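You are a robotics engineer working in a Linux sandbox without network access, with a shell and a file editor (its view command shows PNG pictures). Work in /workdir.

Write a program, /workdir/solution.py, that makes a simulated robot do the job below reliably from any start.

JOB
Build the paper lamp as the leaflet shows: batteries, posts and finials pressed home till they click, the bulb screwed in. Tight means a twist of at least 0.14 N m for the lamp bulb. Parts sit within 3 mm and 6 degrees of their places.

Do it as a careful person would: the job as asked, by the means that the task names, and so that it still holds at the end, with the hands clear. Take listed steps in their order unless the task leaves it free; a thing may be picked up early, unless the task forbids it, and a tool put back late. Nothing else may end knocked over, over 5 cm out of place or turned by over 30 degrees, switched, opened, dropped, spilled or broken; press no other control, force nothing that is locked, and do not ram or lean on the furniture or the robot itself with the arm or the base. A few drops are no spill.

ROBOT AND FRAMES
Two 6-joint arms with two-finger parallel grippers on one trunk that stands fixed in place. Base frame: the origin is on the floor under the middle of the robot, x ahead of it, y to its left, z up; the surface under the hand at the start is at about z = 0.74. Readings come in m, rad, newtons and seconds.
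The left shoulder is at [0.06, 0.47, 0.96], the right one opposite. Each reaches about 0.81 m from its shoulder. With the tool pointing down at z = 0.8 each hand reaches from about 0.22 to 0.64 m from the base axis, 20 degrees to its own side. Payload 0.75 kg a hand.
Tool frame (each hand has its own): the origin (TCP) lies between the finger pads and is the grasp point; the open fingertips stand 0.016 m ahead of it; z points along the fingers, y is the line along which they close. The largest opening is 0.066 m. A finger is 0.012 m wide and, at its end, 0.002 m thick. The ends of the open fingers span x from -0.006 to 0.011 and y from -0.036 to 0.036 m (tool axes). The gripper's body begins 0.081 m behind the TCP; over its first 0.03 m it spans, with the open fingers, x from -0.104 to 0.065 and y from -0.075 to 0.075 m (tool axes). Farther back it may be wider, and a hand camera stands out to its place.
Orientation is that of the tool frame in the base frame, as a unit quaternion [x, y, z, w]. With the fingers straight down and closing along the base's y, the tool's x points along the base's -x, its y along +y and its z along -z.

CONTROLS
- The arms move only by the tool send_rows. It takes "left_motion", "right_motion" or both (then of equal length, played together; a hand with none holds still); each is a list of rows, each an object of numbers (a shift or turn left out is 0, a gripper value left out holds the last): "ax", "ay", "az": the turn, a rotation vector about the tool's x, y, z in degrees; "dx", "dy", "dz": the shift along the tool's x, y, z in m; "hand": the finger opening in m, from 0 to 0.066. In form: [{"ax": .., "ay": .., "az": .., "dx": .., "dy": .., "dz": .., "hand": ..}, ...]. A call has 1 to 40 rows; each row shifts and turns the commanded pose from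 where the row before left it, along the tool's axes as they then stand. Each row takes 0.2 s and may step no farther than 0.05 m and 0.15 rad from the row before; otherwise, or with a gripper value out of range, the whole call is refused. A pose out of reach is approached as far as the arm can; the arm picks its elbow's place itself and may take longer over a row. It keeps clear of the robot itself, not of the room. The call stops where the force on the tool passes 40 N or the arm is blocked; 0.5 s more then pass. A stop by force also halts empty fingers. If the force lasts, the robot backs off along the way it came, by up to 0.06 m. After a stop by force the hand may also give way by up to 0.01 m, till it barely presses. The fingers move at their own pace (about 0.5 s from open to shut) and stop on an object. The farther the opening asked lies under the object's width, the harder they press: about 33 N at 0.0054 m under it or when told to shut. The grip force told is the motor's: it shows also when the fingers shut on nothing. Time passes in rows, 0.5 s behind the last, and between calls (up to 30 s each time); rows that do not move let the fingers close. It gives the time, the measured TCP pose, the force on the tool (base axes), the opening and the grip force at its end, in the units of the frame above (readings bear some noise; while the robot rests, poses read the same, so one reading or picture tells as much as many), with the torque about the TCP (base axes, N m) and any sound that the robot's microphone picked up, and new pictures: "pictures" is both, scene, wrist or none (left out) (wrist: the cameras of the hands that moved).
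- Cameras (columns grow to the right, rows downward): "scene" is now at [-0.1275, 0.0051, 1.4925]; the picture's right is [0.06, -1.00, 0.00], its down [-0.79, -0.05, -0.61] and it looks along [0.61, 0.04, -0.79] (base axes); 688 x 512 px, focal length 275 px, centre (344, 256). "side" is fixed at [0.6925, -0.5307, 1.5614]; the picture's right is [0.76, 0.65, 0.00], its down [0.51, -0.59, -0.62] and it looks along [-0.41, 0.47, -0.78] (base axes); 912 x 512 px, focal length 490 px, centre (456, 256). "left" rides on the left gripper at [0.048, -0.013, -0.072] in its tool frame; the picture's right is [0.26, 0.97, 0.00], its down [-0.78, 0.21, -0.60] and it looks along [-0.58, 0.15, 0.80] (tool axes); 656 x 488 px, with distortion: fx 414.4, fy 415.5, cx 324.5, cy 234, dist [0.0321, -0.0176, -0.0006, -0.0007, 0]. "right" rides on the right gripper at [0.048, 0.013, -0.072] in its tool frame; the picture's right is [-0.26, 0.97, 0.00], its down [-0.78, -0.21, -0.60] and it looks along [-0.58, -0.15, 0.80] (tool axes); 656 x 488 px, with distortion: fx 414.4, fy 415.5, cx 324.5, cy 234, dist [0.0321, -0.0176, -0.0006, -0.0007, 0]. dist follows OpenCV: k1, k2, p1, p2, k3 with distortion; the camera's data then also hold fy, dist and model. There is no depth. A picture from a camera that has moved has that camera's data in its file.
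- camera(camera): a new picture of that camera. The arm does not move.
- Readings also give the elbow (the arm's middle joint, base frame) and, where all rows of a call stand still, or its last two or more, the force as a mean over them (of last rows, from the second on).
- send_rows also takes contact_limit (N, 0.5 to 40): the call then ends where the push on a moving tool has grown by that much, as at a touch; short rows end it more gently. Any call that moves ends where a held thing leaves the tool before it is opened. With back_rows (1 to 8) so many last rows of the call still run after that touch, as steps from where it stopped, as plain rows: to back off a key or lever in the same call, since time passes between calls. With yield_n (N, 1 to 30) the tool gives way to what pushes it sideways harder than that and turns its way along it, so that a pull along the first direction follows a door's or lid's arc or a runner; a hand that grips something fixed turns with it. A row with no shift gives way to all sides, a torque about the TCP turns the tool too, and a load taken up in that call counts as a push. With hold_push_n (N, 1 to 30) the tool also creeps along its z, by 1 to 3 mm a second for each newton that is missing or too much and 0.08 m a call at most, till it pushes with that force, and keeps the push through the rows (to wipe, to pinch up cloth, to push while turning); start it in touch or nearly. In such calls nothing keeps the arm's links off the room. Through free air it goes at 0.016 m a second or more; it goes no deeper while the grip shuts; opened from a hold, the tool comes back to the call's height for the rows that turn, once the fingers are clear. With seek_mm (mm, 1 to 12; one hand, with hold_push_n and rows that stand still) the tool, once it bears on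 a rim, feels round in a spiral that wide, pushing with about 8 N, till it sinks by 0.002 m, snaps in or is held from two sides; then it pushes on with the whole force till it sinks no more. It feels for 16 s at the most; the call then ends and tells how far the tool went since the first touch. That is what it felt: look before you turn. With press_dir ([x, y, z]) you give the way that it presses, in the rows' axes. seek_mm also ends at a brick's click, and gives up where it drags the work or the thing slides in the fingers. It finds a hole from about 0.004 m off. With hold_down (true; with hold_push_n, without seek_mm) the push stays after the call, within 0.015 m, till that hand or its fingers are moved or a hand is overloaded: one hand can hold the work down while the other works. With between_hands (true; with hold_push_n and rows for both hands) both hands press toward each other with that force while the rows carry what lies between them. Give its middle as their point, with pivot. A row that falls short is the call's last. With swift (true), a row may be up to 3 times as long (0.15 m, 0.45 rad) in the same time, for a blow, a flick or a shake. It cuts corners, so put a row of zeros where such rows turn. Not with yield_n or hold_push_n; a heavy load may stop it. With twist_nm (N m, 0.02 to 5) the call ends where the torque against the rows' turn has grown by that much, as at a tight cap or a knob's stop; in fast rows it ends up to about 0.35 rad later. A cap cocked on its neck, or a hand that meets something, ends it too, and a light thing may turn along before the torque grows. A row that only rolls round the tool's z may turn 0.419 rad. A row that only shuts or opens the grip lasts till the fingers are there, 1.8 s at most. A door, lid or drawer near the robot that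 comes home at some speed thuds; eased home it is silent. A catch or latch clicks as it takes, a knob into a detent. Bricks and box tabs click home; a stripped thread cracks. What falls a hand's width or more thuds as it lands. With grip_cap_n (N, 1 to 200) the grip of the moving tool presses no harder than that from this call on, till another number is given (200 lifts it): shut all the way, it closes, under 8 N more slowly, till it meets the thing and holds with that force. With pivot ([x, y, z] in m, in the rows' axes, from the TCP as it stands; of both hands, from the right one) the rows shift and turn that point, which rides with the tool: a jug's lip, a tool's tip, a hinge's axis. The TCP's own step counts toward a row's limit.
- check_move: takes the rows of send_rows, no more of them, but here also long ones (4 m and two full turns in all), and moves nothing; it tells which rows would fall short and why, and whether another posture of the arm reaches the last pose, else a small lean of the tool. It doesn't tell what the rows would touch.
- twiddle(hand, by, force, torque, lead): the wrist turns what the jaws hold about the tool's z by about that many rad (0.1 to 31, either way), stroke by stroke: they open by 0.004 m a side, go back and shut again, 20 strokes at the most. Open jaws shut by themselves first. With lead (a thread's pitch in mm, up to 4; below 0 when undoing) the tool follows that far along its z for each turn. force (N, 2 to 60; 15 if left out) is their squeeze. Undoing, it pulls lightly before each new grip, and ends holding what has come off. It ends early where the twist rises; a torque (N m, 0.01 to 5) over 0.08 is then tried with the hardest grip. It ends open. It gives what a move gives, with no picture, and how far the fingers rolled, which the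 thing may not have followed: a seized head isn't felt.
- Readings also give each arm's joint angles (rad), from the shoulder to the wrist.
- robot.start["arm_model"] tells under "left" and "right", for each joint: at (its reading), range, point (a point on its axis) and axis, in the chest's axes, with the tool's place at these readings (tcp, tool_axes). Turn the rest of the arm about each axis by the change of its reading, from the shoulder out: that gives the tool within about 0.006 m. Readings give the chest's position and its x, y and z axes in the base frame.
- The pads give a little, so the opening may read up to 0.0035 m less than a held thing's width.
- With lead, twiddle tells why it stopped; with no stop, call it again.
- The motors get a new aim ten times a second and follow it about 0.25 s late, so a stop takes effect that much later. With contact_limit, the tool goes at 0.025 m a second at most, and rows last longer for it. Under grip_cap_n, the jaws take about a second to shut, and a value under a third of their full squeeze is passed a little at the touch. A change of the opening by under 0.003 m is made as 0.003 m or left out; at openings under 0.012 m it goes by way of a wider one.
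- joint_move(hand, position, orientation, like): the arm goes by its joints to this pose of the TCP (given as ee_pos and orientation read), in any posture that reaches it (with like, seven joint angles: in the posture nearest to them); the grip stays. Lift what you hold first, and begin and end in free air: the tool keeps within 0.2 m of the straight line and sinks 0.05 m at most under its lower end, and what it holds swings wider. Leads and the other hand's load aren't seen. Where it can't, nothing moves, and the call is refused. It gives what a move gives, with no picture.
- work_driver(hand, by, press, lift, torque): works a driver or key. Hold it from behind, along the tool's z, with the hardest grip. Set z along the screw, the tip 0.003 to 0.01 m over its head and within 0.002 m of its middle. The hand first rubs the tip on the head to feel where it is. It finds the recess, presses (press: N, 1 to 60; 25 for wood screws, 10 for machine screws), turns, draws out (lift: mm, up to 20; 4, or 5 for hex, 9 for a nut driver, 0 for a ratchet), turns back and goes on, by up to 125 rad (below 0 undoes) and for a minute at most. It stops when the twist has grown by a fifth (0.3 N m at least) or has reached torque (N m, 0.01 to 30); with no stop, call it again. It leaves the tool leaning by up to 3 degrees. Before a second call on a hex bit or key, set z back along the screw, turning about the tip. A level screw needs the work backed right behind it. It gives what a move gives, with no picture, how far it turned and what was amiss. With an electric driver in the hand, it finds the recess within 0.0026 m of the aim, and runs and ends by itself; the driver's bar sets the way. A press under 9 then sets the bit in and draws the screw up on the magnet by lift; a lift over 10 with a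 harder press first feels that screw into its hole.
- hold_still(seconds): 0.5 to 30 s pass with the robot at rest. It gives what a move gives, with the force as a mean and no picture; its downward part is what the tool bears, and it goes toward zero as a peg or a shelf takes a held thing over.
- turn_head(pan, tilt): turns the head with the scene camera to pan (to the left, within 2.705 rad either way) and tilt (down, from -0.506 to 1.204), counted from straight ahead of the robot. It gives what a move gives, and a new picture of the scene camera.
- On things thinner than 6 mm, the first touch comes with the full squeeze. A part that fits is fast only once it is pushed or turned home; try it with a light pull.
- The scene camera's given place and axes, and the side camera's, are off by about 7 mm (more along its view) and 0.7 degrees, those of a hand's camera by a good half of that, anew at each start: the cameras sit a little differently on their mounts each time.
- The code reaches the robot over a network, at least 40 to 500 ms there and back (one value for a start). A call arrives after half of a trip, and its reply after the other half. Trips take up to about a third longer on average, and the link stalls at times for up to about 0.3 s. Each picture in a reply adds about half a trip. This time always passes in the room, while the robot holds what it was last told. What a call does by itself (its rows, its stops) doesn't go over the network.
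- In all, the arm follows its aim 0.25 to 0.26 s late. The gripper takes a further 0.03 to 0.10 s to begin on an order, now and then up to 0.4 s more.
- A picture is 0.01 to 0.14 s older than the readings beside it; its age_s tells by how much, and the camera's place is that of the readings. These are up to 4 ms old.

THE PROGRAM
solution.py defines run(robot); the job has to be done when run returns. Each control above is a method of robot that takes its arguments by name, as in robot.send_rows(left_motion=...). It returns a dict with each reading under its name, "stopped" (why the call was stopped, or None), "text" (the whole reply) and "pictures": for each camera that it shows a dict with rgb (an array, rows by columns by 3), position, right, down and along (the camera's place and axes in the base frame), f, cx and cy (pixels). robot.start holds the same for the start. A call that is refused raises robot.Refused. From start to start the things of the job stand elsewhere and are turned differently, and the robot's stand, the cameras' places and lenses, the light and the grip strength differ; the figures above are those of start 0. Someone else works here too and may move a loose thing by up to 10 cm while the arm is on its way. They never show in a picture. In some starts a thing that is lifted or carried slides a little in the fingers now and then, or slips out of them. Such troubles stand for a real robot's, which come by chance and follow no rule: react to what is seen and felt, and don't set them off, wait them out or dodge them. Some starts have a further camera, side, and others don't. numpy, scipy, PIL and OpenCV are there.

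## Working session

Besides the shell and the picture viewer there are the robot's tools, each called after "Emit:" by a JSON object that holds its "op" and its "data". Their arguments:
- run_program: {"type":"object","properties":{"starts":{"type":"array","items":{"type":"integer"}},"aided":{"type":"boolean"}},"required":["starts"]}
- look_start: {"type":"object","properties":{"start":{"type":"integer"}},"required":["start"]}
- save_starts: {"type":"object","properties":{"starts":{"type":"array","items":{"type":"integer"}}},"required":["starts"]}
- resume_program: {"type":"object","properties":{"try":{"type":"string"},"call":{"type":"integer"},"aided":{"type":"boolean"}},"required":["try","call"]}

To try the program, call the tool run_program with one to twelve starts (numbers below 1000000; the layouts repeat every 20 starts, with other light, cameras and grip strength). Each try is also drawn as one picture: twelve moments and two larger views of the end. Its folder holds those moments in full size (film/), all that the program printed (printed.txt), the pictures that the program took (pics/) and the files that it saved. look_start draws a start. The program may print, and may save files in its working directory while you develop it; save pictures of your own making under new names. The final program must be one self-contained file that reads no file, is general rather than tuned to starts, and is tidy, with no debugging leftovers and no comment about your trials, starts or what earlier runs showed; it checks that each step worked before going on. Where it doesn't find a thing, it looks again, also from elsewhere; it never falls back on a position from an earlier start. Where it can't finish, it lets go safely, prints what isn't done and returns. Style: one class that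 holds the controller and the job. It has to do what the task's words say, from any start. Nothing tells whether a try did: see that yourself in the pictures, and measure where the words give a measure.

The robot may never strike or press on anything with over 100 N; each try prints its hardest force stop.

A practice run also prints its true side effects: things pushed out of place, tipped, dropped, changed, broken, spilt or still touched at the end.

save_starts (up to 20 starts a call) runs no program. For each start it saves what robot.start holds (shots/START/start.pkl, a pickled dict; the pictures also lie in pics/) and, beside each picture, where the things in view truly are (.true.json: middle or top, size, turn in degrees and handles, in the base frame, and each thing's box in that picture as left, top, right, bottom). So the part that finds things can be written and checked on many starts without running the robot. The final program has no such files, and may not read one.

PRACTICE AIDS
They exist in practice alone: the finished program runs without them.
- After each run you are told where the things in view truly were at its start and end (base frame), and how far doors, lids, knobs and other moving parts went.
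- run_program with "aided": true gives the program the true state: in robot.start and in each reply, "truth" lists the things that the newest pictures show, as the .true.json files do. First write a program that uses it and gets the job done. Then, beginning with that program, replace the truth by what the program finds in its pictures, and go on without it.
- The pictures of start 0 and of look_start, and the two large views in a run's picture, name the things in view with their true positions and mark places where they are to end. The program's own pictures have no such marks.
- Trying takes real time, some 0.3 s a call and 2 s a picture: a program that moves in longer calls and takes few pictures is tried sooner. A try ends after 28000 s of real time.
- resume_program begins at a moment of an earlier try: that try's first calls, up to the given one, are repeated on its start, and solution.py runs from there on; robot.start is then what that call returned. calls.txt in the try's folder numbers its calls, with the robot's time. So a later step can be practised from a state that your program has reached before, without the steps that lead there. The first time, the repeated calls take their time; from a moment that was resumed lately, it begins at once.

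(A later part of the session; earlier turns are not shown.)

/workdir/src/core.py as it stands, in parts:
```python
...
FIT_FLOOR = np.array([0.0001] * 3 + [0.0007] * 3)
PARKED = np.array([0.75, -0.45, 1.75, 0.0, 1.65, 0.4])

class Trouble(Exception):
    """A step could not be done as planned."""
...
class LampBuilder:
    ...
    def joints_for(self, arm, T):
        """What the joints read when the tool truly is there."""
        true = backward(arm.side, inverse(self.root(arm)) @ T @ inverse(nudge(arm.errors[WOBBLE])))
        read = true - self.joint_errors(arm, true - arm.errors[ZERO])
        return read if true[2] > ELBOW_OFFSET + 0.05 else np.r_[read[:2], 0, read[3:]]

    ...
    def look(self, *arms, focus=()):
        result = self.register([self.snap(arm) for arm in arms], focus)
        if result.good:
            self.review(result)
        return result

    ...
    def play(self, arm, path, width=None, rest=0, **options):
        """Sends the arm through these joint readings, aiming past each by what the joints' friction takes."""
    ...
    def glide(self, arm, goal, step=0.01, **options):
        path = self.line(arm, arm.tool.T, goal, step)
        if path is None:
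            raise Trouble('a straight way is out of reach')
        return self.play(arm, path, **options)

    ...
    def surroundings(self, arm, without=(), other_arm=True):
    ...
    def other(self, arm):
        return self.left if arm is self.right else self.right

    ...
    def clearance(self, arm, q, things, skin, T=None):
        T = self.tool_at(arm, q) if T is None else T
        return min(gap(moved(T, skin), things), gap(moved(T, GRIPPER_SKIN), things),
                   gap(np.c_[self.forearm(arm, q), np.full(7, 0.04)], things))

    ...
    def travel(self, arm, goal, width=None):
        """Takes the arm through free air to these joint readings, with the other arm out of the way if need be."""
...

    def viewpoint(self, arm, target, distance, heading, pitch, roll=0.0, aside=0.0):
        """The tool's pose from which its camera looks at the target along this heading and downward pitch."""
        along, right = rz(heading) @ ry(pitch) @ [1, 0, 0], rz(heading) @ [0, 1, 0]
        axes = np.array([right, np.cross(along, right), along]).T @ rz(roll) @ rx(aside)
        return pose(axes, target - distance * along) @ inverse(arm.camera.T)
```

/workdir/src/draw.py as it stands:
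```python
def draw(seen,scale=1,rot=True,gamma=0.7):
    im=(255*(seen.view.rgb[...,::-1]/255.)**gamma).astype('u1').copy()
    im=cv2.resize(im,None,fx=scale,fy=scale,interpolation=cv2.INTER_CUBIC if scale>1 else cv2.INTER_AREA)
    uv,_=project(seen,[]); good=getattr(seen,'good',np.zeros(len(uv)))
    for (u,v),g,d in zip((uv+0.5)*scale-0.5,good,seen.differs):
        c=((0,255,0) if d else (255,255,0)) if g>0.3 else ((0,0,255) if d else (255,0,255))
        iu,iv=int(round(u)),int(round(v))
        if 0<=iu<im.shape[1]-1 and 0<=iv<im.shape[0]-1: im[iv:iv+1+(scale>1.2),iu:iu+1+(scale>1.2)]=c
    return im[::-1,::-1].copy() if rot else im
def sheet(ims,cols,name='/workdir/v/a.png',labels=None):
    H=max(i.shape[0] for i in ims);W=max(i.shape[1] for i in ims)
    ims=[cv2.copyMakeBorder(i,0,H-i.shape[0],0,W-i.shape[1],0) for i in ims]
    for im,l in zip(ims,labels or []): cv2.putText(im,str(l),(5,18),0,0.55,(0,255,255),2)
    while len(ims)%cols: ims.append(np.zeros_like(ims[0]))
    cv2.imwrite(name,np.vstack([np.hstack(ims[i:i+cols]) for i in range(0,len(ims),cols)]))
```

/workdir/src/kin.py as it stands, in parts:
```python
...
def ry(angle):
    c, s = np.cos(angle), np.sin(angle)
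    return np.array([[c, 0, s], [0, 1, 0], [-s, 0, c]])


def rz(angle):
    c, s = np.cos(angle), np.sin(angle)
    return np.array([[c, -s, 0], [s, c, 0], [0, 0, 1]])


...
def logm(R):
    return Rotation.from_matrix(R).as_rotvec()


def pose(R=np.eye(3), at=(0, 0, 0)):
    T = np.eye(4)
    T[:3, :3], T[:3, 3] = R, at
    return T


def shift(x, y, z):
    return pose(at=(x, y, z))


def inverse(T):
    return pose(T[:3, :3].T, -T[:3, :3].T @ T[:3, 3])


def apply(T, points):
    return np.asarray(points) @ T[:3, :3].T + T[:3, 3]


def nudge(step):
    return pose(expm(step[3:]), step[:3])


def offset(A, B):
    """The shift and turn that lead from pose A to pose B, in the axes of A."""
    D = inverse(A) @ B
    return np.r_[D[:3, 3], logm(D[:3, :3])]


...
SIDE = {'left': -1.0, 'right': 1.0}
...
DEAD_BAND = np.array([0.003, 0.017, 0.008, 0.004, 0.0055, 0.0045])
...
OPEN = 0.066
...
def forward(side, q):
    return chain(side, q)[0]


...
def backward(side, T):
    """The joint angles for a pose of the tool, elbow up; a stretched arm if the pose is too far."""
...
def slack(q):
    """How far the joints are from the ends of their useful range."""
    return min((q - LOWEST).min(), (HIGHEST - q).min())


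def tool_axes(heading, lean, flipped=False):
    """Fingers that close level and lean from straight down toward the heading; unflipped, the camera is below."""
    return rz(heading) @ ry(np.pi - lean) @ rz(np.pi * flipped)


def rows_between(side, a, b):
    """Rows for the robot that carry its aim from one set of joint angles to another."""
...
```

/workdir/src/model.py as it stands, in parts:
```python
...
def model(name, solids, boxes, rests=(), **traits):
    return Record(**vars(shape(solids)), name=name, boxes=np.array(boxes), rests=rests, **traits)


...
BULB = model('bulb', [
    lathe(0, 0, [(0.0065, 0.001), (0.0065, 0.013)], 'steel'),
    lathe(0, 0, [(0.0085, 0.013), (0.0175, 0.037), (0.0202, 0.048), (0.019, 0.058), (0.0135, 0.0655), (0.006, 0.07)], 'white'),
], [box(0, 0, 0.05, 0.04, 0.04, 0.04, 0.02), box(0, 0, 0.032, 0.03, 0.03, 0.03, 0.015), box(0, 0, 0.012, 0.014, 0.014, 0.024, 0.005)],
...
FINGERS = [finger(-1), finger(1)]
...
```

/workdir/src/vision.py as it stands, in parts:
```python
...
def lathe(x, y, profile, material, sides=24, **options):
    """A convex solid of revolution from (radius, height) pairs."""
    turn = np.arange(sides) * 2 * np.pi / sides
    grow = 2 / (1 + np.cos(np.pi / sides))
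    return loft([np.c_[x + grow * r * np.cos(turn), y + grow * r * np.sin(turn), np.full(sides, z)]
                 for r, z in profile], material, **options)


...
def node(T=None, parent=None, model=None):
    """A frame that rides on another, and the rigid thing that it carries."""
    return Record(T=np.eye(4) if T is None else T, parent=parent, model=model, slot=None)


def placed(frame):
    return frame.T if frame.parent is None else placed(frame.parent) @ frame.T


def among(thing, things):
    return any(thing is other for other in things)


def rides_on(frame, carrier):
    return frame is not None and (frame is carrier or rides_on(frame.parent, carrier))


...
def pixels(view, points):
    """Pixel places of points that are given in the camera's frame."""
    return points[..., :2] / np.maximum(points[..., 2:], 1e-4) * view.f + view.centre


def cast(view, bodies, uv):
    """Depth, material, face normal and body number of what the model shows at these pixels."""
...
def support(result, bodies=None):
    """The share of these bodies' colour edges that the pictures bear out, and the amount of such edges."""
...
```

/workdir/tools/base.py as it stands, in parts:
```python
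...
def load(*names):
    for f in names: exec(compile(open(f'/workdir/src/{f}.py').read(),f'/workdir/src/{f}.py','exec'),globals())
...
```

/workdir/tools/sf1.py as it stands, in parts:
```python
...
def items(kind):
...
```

View /workdir/v/a.png

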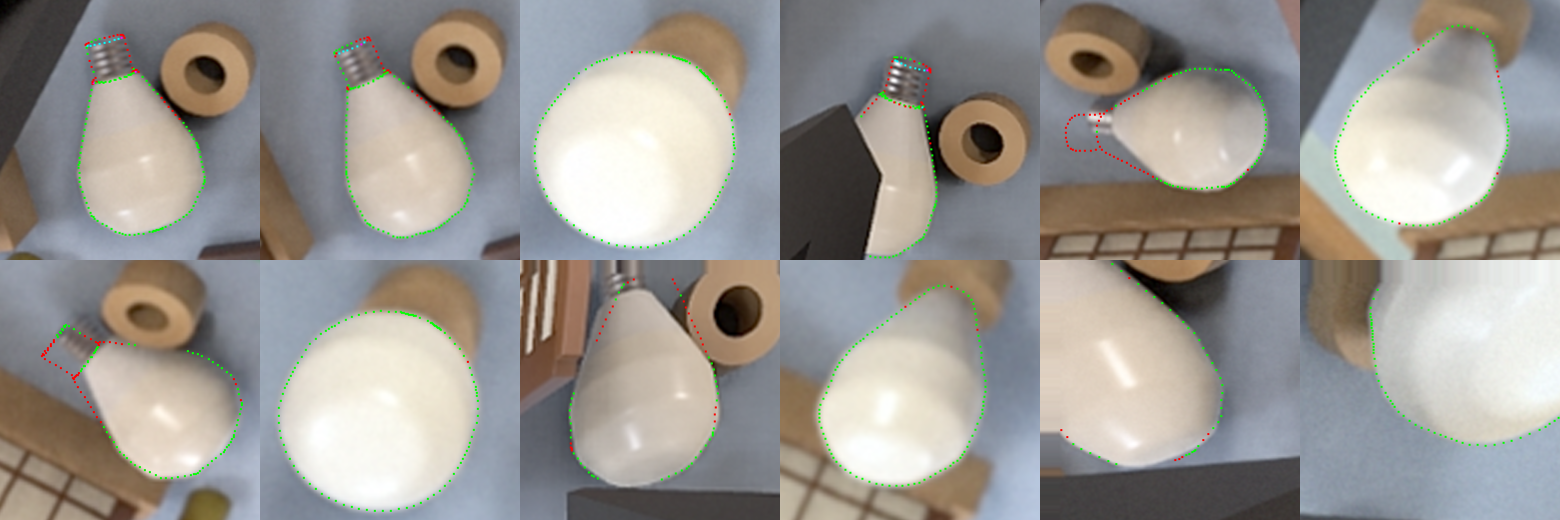

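```bash
cd /workdir; python3 - <<'E'
s=open('/workdir/src/model.py').read()
s=s.replace("lathe(0, 0, [(0.0065, 0.001), (0.0065, 0.013)], 'steel')","lathe(0, 0, [(0.0062, 0.001), (0.0062, 0.0136)], 'steel')").replace("[(0.0085, 0.013), (0.0175, 0.037), (0.0202, 0.048), (0.019, 0.058), (0.0135, 0.0655), (0.006, 0.07)]","[(0.0075, 0.0136), (0.0188, 0.0397), (0.0202, 0.046), (0.0196, 0.0578), (0.0139, 0.0658), (0.004, 0.07)]")
open('/workdir/src/model.py','w').write(s)
s=open('/workdir/src/core.py').read()
a=s.index("    def viewpoint(self")
s=s[:a]+'''    def vantage(self, arm, points, distance, liking, without=()):
        """Joint readings from which the arm's camera sees these points, in the direction that is liked best."""
        target, options = np.mean(points, 0), []
        for heading, pitch, roll, farther in self.rng.uniform((-np.pi, 0.05, -np.pi, 0), (np.pi, 1.55, np.pi, 1), (500, 4)):
            axes = rz(heading) @ ry(np.pi / 2 + pitch) @ rz(roll)
            T = pose(axes, target - distance * (1 + farther ** 2) * axes[:, 2]) @ inverse(arm.camera.T)
            options.append((liking(axes[:, 2]) - 0.6 * farther ** 2, T))
        options += [(liking(along), pose(T[:3, :3], target - distance * along - T[:3, :3] @ arm.camera.T[:3, 3]))
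                    for T in [arm.tool.T] for along in [placed(arm.camera)[:3, 2]]]
        options = [(merit, T, self.joints_for(arm, T)) for merit, T in options]
        options = [(merit - 0.06 * np.abs(q - arm.joints).sum(), T, q) for merit, T, q in options if slack(q) > 0.06]
        things, skin, best = self.surroundings(arm, other_arm=self.other(arm).held is not None), self.skin(arm, OPEN), None
        bodies = [body for body in self.bodies() if not rides_on(body, arm.tool) and not among(body, without)]
        for merit, T, q in sorted(options, key=lambda option: -option[0]):
            if best is not None and merit < best[0]:
                break
            if self.clearance(arm, q, things, skin) > 0.025:
                view = Record(camera=node(T @ arm.camera.T), f=np.full(2, 400.0), centre=np.full(2, 240.0), size=np.full(2, 480))
                ahead = apply(inverse(view.camera.T), points)
                merit -= 3 * np.mean(cast(view, bodies, pixels(view, ahead))[0] < ahead[:, 2] - 0.004)
                if best is None or merit > best[0]:
                    best = merit, q
        if best is None:
            raise Trouble('no place to look from')
        return best[1]

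    def look_at(self, arm, points, distance, liking, focus=()):
        self.travel(arm, self.vantage(arm, points, distance, liking, focus), OPEN)
        return self.look(arm, focus=focus)

    # ------------------------------------------------------------ the job

    def survey(self):
        """Finds the kit and the loose parts, and learns the arms' errors on the way."""
        self.locate_kit()
        for arm in self.arms:
            self.travel(arm, PARKED)
        for arm in self.arms:
            for number, (x, y, distance, heading, pitch) in enumerate(SURVEY):
                wish = rz(arm.side * heading) @ ry(pitch) @ [1, 0, 0]
                self.travel(arm, self.vantage(arm, [(x, -arm.side * y, 0.035)], distance, lambda along: 4 * along @ wish))
                if number == 0:
                    self.measure_mount(arm)
                self.look(arm)
            self.travel(arm, PARKED)
'''
s=s.replace("PARKED = ","SURVEY = [(-0.03, 0.05, 0.33, 0.7, 1.0), (0, 0, 0.25, 1.5, 0.9), (0, 0, 0.25, 0.0, 0.8), (-0.15, 0, 0.28, 0.4, 1.3),\n          (-0.15, 0.25, 0.33, 0.0, 1.45), (-0.02, 0.25, 0.3, -0.5, 1.1), (-0.02, 0.33, 0.3, 1.0, 1.1)]\nPARKED = ")
open('/workdir/src/core.py','w').write(s)
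E
cat > src/dev.py <<'E'
import sys, time, pickle, os, traceback
cv2.setNumThreads(1)
np.set_printoptions(precision=4,suppress=True,linewidth=220)
def fmt(x):
    if isinstance(x,(float,np.floating)): return f'{x:.4g}'
    if isinstance(x,np.ndarray): return np.array2string(x,precision=4,separator=' ')
    return str(x)
class Dev(LampBuilder):
    def __init__(self,robot):
        self.out=open('dev.txt','w',buffering=1); self.log=[]; self.clock=0; self.calls=0; self.shot=0; self.t0=time.time(); self.overlays=True
        super().__init__(robot)
    def note(self,*a): print(f'[{self.calls} {self.clock:.0f}]',*map(fmt,a),file=self.out)
    def snap(self,arm):
        self.calls+=1; return super().snap(arm)
    def locate_kit(self):
        self.calls+=1; r=super().locate_kit(); self.note('kit',inverse(self.stand)[:3,3],support(r)[0]); return r
    def send(self,arm,rows,**o):
        q0=arm.joints.copy(); aim=arm.aim.copy()
        r=super().send(arm,rows,**o); self.calls+=(len(rows)+39)//40; self.clock=r['clock']; self.reply=r
        self.log.append(dict(h=arm.name,q0=q0,aim0=aim,rows=rows,q=arm.joints.copy(),o=o,T=arm.tool.T.copy(),r={k:v for k,v in r.items() if k!='pictures'}))
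        extra=[l for l in r['text'].split('\n') if not l.startswith(('left_','right_','chest','head','clock','left joints','right joints'))]
        if extra or r['stopped']: self.note('REPLY',arm.name,r['stopped'],'|'.join(extra))
        return r
    def measure_mount(self,arm):
        r=super().measure_mount(arm); self.note('mount',arm.name,support(r)[0],(offset(arm.mount,arm.camera.T)*1e3).round(1)); return r
    def register(self,views,focus=()):
        T0=[v.arm.tool.T.copy() for v in views]; F0=[p.T.copy() for p in focus]
        r=super().register(views,focus); self.shot+=1
        self.note('see',self.shot,*[f'{v.arm.name} {(offset(T,v.arm.tool.T)*1e3).round(1)}' for v,T in zip(views,T0)],np.round(support(r),2),*[f'{p.model.name} {np.round(support(r,[p]),2)} {(offset(T,p.T)*1e3).round(1)}' for p,T in zip(focus,F0)])
        if self.overlays:
            for seen in r.sights: cv2.imwrite(f'see{self.shot:03d}_{seen.view.arm.name}.jpg',draw(seen,1.5),[1,88])
        self.log.append(dict(shot=self.shot,views=[dict(call=self.calls-len(views)+i+1,h=v.arm.name,C=placed(v.camera),bodies=[(b.model.name,placed(b)) for b in self.bodies()]) for i,v in enumerate(views)]))
        return r
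    def state(self,arm,tag,goal=None):
        r=self.reply; h=arm.name
        self.note(tag,h,'at',(arm.tool.T[:3,3]*1e3).round(1),*([] if goal is None else ['miss',((arm.tool.T[:3,3]-goal[:3,3])*1e3).round(1),(logm(arm.tool.T[:3,:3]@goal[:3,:3].T)*1e3).round(0)]),'F',r[h+'_force'],'T',r[h+'_wrist_torque'],'w',r[h+'_grip_width'],r[h+'_grip_force'])
    def save(self):
        import resource
        self.note('cpu',time.process_time(),'real',time.time()-self.t0,'MB',resource.getrusage(0).ru_maxrss//1024)
        pickle.dump(self.log,open('log.pkl','wb'))
    def checkpoint(self,name):
        d={k:v for k,v in vars(self).items() if k not in('robot','out','log')}
        models={id(m):k for k,m in globals().items() if isinstance(m,Record) and hasattr(m,'boxes')}; models.update({id(m):f'FINGERS[{i}]' for i,m in enumerate(FINGERS)})
        class P(pickle.Pickler):
            def persistent_id(s,o): return models.get(id(o))
        with open(f'state_{name}.pkl','wb') as f: P(f).dump(d)
        self.note('CHECKPOINT',name,'call',self.calls)
    @classmethod
    def restore(cls,robot,path):
        class U(pickle.Unpickler):
            def persistent_load(s,k): return eval(k)
        self=cls.__new__(cls); vars(self).update(U(open(path,'rb')).load())
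        self.robot=robot; self.out=open('dev.txt','w',buffering=1); self.log=[]; self.t0=time.time()
        return self
def guarded(b,f):
    try: f(b)
    except Exception: b.note(traceback.format_exc()); print(traceback.format_exc()[-300:])
    b.save()
E
cat > src/exp3.py <<'E'
def exp(b):
    b.survey()
    for p in b.parts[10:]: b.note(p.model.name,(p.T[:3,3]*1e3).round(1),p.T[:3,2].round(2))
    for a in b.arms: b.note((a.errors*1e3).round(1))
    b.checkpoint('surveyed')
    rng=np.random.default_rng(1)
    for arm in b.arms:
        for k in range(5):
            for _ in range(200):
                T=pose(tool_axes(arm.side*rng.uniform(0,1.57),rng.uniform(0.4,1.2),rng.random()<0.5),[rng.uniform(-.06,.06),rng.uniform(-.06,.06),rng.uniform(0.12,0.25)])
                q=b.joints_for(arm,shift(0,0,0.04)@T)
                if slack(q)>0.03 and b.clearance(arm,b.joints_for(arm,T),b.surroundings(arm),b.skin(arm))>0.03: break
            b.travel(arm,q); b.state(arm,'travel',shift(0,0,0.04)@T)
            b.glide(arm,shift(0,0,0.01)@T); b.state(arm,'down',shift(0,0,0.01)@T)
            b.glide(arm,shift(0,0,0.003)@T); b.state(arm,'down',shift(0,0,0.003)@T)
            b.glide(arm,T); b.state(arm,'down',T)
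            for i in range(3): b.glide(arm,T); b.state(arm,'fix',T)
        b.travel(arm,PARKED)
    arm=b.right
    q=np.array([0.6,0.7,0.6,0,0.9,0]); b.travel(arm,q)
    path=[q+[0,0.015*k,-0.03*k,0,0,0] for k in range(1,14)]
    rows=[]; a=arm.aim
    for p in path: rows+=rows_between(arm.side,a,p); a=p
    b.note(b.robot.check_move(right_motion=rows)['text'])
    for p in path: b.play(arm,[p]); b.note('stretch',p[2],arm.joints)
def run(robot): guarded(Dev(robot),exp)
E
cat > build.sh <<'E'
#!/bin/bash
# build.sh exp -> solution.py with dev harness
cd /workdir/src; cat kin.py vision.py model.py core.py $( [ -f job.py ] && echo job.py ) draw.py dev.py $1.py > ../solution.py; python3 -c "import ast;ast.parse(open('../solution.py').read())"
E
chmod +x build.sh; ./build.sh exp3
cat > tools/dry.py <<'E'
# kinematic dry run without pictures
import pickle,sys,os
os.makedirs('/tmp/dry',exist_ok=True); os.chdir('/tmp/dry')
exec(compile(open('/workdir/solution.py').read(),'/workdir/solution.py','exec'))
class Fake:
    class Refused(Exception): pass
    def __init__(s,k):
        s.start=pickle.load(open(f'/workdir/shots/{k}/start.pkl','rb')); s.r={k:v for k,v in s.start.items() if k not in('pictures','arm_model')}; s.r['text']=''
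        s.sh={h:shift(0.06,-SIDE[h]*0.47,0.96) for h in SIDE}; s.T={h:forward(SIDE[h],np.delete(s.start[h+'_joint angles'],2)) for h in SIDE}
    def camera(s,camera): return {'pictures':{camera:s.start['pictures'][camera]}}
    def check_move(s,**k): return {'text':''}
    def send_rows(s,left_motion=None,right_motion=None,**k):
        for h,rows in(('left',left_motion),('right',right_motion)):
            for r in rows or []:
                d=np.array([r.get(k,0) for k in('dx','dy','dz','ax','ay','az')],float); d[3:]=np.radians(d[3:]); s.T[h]=s.T[h]@nudge(d); s.r['clock']+=0.2
                if 'hand' in r: s.r[h+'_grip_width']=r['hand']
            s.r[h+'_ee_pos']=(s.sh[h]@s.T[h])[:3,3]; s.r[h+'_joint angles']=np.insert(backward(SIDE[h],s.T[h]),2,0)
        s.r['clock']+=0.7
        return dict(s.r)
DEAD_BAND*=0
Dev.look=lambda s,*a,**k: None
Dev.measure_mount=lambda s,*a,**k: None
run(Fake(int(sys.argv[1])))
print(open('dev.txt').read()[-int(sys.argv[2]):])
E
OMP_NUM_THREADS=1 python3 tools/dry.py 0 1800
```

```text
  32.2 147.5] miss [ 0. -0. -0.] [ 0.  0. -0.] F [0.1, 0.8, 0.8] T [0.0, -0.05, -0.01] w 0.066 0
[89 154] REPLY right None 
[89 154] fix right at [-30.5  32.2 147.5] miss [ 0. -0. -0.] [ 0.  0. -0.] F [0.1, 0.8, 0.8] T [0.0, -0.05, -0.01] w 0.066 0
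[90 155] REPLY right None 
[90 155] fix right at [-30.5  32.2 147.5] miss [ 0. -0. -0.] [ 0.  0. -0.] F [0.1, 0.8, 0.8] T [0.0, -0.05, -0.01] w 0.066 0
[91 162] REPLY right None 
[92 165] REPLY right None 
[92 165] 
[93 166] REPLY right None 
[93 166] stretch 0.57 [ 0.6     0.715   0.57   -0.0002  0.9     0.    ]
[94 167] REPLY right None 
[94 167] stretch 0.54 [ 0.6     0.73    0.54   -0.0002  0.9     0.    ]
[95 168] REPLY right None 
[95 168] stretch 0.51 [ 0.6     0.745   0.51   -0.0002  0.9001  0.    ]
[96 169] REPLY right None 
[96 169] stretch 0.48 [ 0.6     0.76    0.48   -0.0002  0.9001  0.    ]
[97 170] REPLY right None 
[97 170] stretch 0.45 [ 0.6     0.775   0.45   -0.0002  0.9001  0.    ]
[98 171] REPLY right None 
[98 171] stretch 0.42 [ 0.6     0.79    0.42   -0.0002  0.9002  0.    ]
[99 172] REPLY right None 
[99 172] stretch 0.39 [ 0.6     0.805   0.39   -0.0002  0.9002  0.    ]
[100 172] REPLY right None 
[100 172] stretch 0.36 [ 0.6     0.82    0.36   -0.0002  0.9002  0.    ]
[101 173] REPLY right None 
[101 173] stretch 0.33 [ 0.6     0.835   0.3299 -0.0002  0.9003  0.0001]
[102 174] REPLY right None 
[102 174] stretch 0.3 [ 0.6     0.85    0.2999 -0.0002  0.9003  0.0001]
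[103 175] REPLY right None 
[103 175] stretch 0.27 [ 0.6     0.865   0.2699 -0.0002  0.9004  0.0001]
[104 176] REPLY right None 
[104 176] stretch 0.24 [ 0.6     0.8801  0.2399 -0.0002  0.9004  0.0001]
[105 177] REPLY right None 
[105 177] stretch 0.21 [ 0.6     0.8952  0.2096 -0.0002  0.9002  0.0001]
[105 177] cpu 4.114 real 3.74 MB 151
```

```bash
cd /workdir; ls; cat build.sh; wc -l src/*.py; cat src/kin.py
```

```text
ba.pkl
build.sh
lag.pkl
pics
runs
shots
solution.py
src
start0
tools
v
#!/bin/bash
# build.sh exp -> solution.py with dev harness
cd /workdir/src; cat kin.py vision.py model.py core.py $( [ -f job.py ] && echo job.py ) draw.py dev.py $1.py > ../solution.py; python3 -c "import ast;ast.parse(open('../solution.py').read())"
  499 src/core.py
   58 src/dev.py
   15 src/draw.py
   18 src/exp1.py
   36 src/exp2.py
   26 src/exp3.py
  159 src/kin.py
   50 src/kin0.py
  192 src/model.py
   38 src/model0.py
   24 src/shapes0.py
  343 src/vision.py
  325 src/vision0.py
 1783 total
"""Builds the paper lamp with two arms.

A solid model of the kit and the grippers is fitted to the edges in the hand cameras' pictures. One Kalman
filter draws from these fits both the places of the parts and the errors of the arms' own readings.
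"""
from types import SimpleNamespace as Record

import cv2
import numpy as np
from scipy.spatial.transform import Rotation

# ---------------------------------------------------------------- poses

UP = np.array([0.0, 0.0, 1.0])


def rx(angle):
    c, s = np.cos(angle), np.sin(angle)
    return np.array([[1, 0, 0], [0, c, -s], [0, s, c]])


def ry(angle):
    c, s = np.cos(angle), np.sin(angle)
    return np.array([[c, 0, s], [0, 1, 0], [-s, 0, c]])


def rz(angle):
    c, s = np.cos(angle), np.sin(angle)
    return np.array([[c, -s, 0], [s, c, 0], [0, 0, 1]])


def skew(v):
    return np.array([[0, -v[2], v[1]], [v[2], 0, -v[0]], [-v[1], v[0], 0]])


def expm(vector):
    return cv2.Rodrigues(np.array(vector, float))[0]


def logm(R):
    return Rotation.from_matrix(R).as_rotvec()


def pose(R=np.eye(3), at=(0, 0, 0)):
    T = np.eye(4)
    T[:3, :3], T[:3, 3] = R, at
    return T


def shift(x, y, z):
    return pose(at=(x, y, z))


def inverse(T):
    return pose(T[:3, :3].T, -T[:3, :3].T @ T[:3, 3])


def apply(T, points):
    return np.asarray(points) @ T[:3, :3].T + T[:3, 3]


def nudge(step):
    return pose(expm(step[3:]), step[:3])


def offset(A, B):
    """The shift and turn that lead from pose A to pose B, in the axes of A."""
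    D = inverse(A) @ B
    return np.r_[D[:3, 3], logm(D[:3, :3])]


def adjoint(D):
    """Turns a small step of the frame D into the same motion of the frame that D is given in."""
    A = np.zeros((6, 6))
    A[:3, :3] = A[3:, 3:] = D[:3, :3]
    A[:3, 3:] = skew(D[:3, 3]) @ D[:3, :3]
    return A


def variances(*sigmas):
    return np.diag(np.hstack(sigmas) ** 2)


# ---------------------------------------------------------------- the arms

SIDE = {'left': -1.0, 'right': 1.0}
UPPER_ARM, ELBOW_OFFSET, FOREARM, HAND = np.hypot(0.3, 0.06), np.arctan2(0.06, 0.3), 0.3, 0.1997
LOWEST = np.array([-3.0, -1.7, 0.4, -2.95, 0.2, -2.99])
HIGHEST = np.array([3.0, 1.19, 3.0, 2.95, 2.14, 2.99])
DEAD_BAND = np.array([0.003, 0.017, 0.008, 0.004, 0.0055, 0.0045])
FOREARM_MASS = HAND_MASS = 0.9
OPEN = 0.066


def chain(side, q):
    """The tool's pose, and a point and the axis of each joint, seen from the shoulder."""
    waist = rz(side * q[0])
    upper = waist @ ry(q[1])
    fore = upper @ ry(q[2])
    roll = fore @ rz(side * q[3])
    tool = roll @ ry(q[4]) @ rz(side * q[5])
    elbow = upper @ [0.06, 0, 0.3]
    wrist = elbow + FOREARM * fore[:, 2]
    points = np.array([np.zeros(3), np.zeros(3), elbow, wrist, wrist, wrist])
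    axes = np.array([side * UP, waist[:, 1], waist[:, 1], side * fore[:, 2], roll[:, 1], side * tool[:, 2]])
    return pose(tool, wrist + HAND * tool[:, 2]), points, axes


def forward(side, q):
    return chain(side, q)[0]


def jacobian(side, q):
    T, points, axes = chain(side, q)
    return np.vstack([np.cross(axes, T[:3, 3] - points).T, axes.T])


def backward(side, T):
    """The joint angles for a pose of the tool, elbow up; a stretched arm if the pose is too far."""
    wrist = T[:3, 3] - HAND * T[:3, 2]
    azimuth, radius = np.arctan2(wrist[1], wrist[0]), np.hypot(wrist[0], wrist[1])
    bend = np.arccos(np.clip((wrist @ wrist - UPPER_ARM ** 2 - FOREARM ** 2) / (2 * UPPER_ARM * FOREARM), -1, 1))
    slope = np.arctan2(radius, wrist[2]) - np.arctan2(FOREARM * np.sin(bend), UPPER_ARM + FOREARM * np.cos(bend))
    M = (rz(azimuth) @ ry(slope + bend)).T @ T[:3, :3]
    return np.array([side * azimuth, slope - ELBOW_OFFSET, bend + ELBOW_OFFSET, side * np.arctan2(M[1, 2], M[0, 2]),
                     np.arccos(np.clip(M[2, 2], -1, 1)), side * np.arctan2(M[2, 1], -M[2, 0])])


def weight_torques(side, q):
    """What the forearm and the hand weigh on the elbow and the first two joints of the wrist."""
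    T, points, axes = chain(side, q)
    lever = axes[:, [1, 0]] * [9.81, -9.81]
    fore = (lever[2] * (points[3] - points[2])[:2]).sum() / 2 * FOREARM_MASS
    hand = (lever[2:5] * (points[3] + 0.08 * T[:3, 2] - points[2:5])[:, :2]).sum(1) * HAND_MASS
    return hand + [fore, 0, 0]


def slack(q):
    """How far the joints are from the ends of their useful range."""
    return min((q - LOWEST).min(), (HIGHEST - q).min())


def tool_axes(heading, lean, flipped=False):
    """Fingers that close level and lean from straight down toward the heading; unflipped, the camera is below."""
    return rz(heading) @ ry(np.pi - lean) @ rz(np.pi * flipped)


def rows_between(side, a, b):
    """Rows for the robot that carry its aim from one set of joint angles to another."""
    for count in range(1, 100):
        poses = [forward(side, q) for q in np.linspace(a, b, count + 1)]
        steps = np.array([offset(A, B) for A, B in zip(poses, poses[1:])])
        if np.linalg.norm(steps[:, :3], axis=1).max() < 0.0495 and np.linalg.norm(steps[:, 3:], axis=1).max() < 0.148:
            break
    return [as_row(step) for step in steps]


def as_row(step):
    return dict(zip(('dx', 'dy', 'dz', 'ax', 'ay', 'az'), map(float, np.r_[step[:3], np.degrees(step[3:])])))
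```

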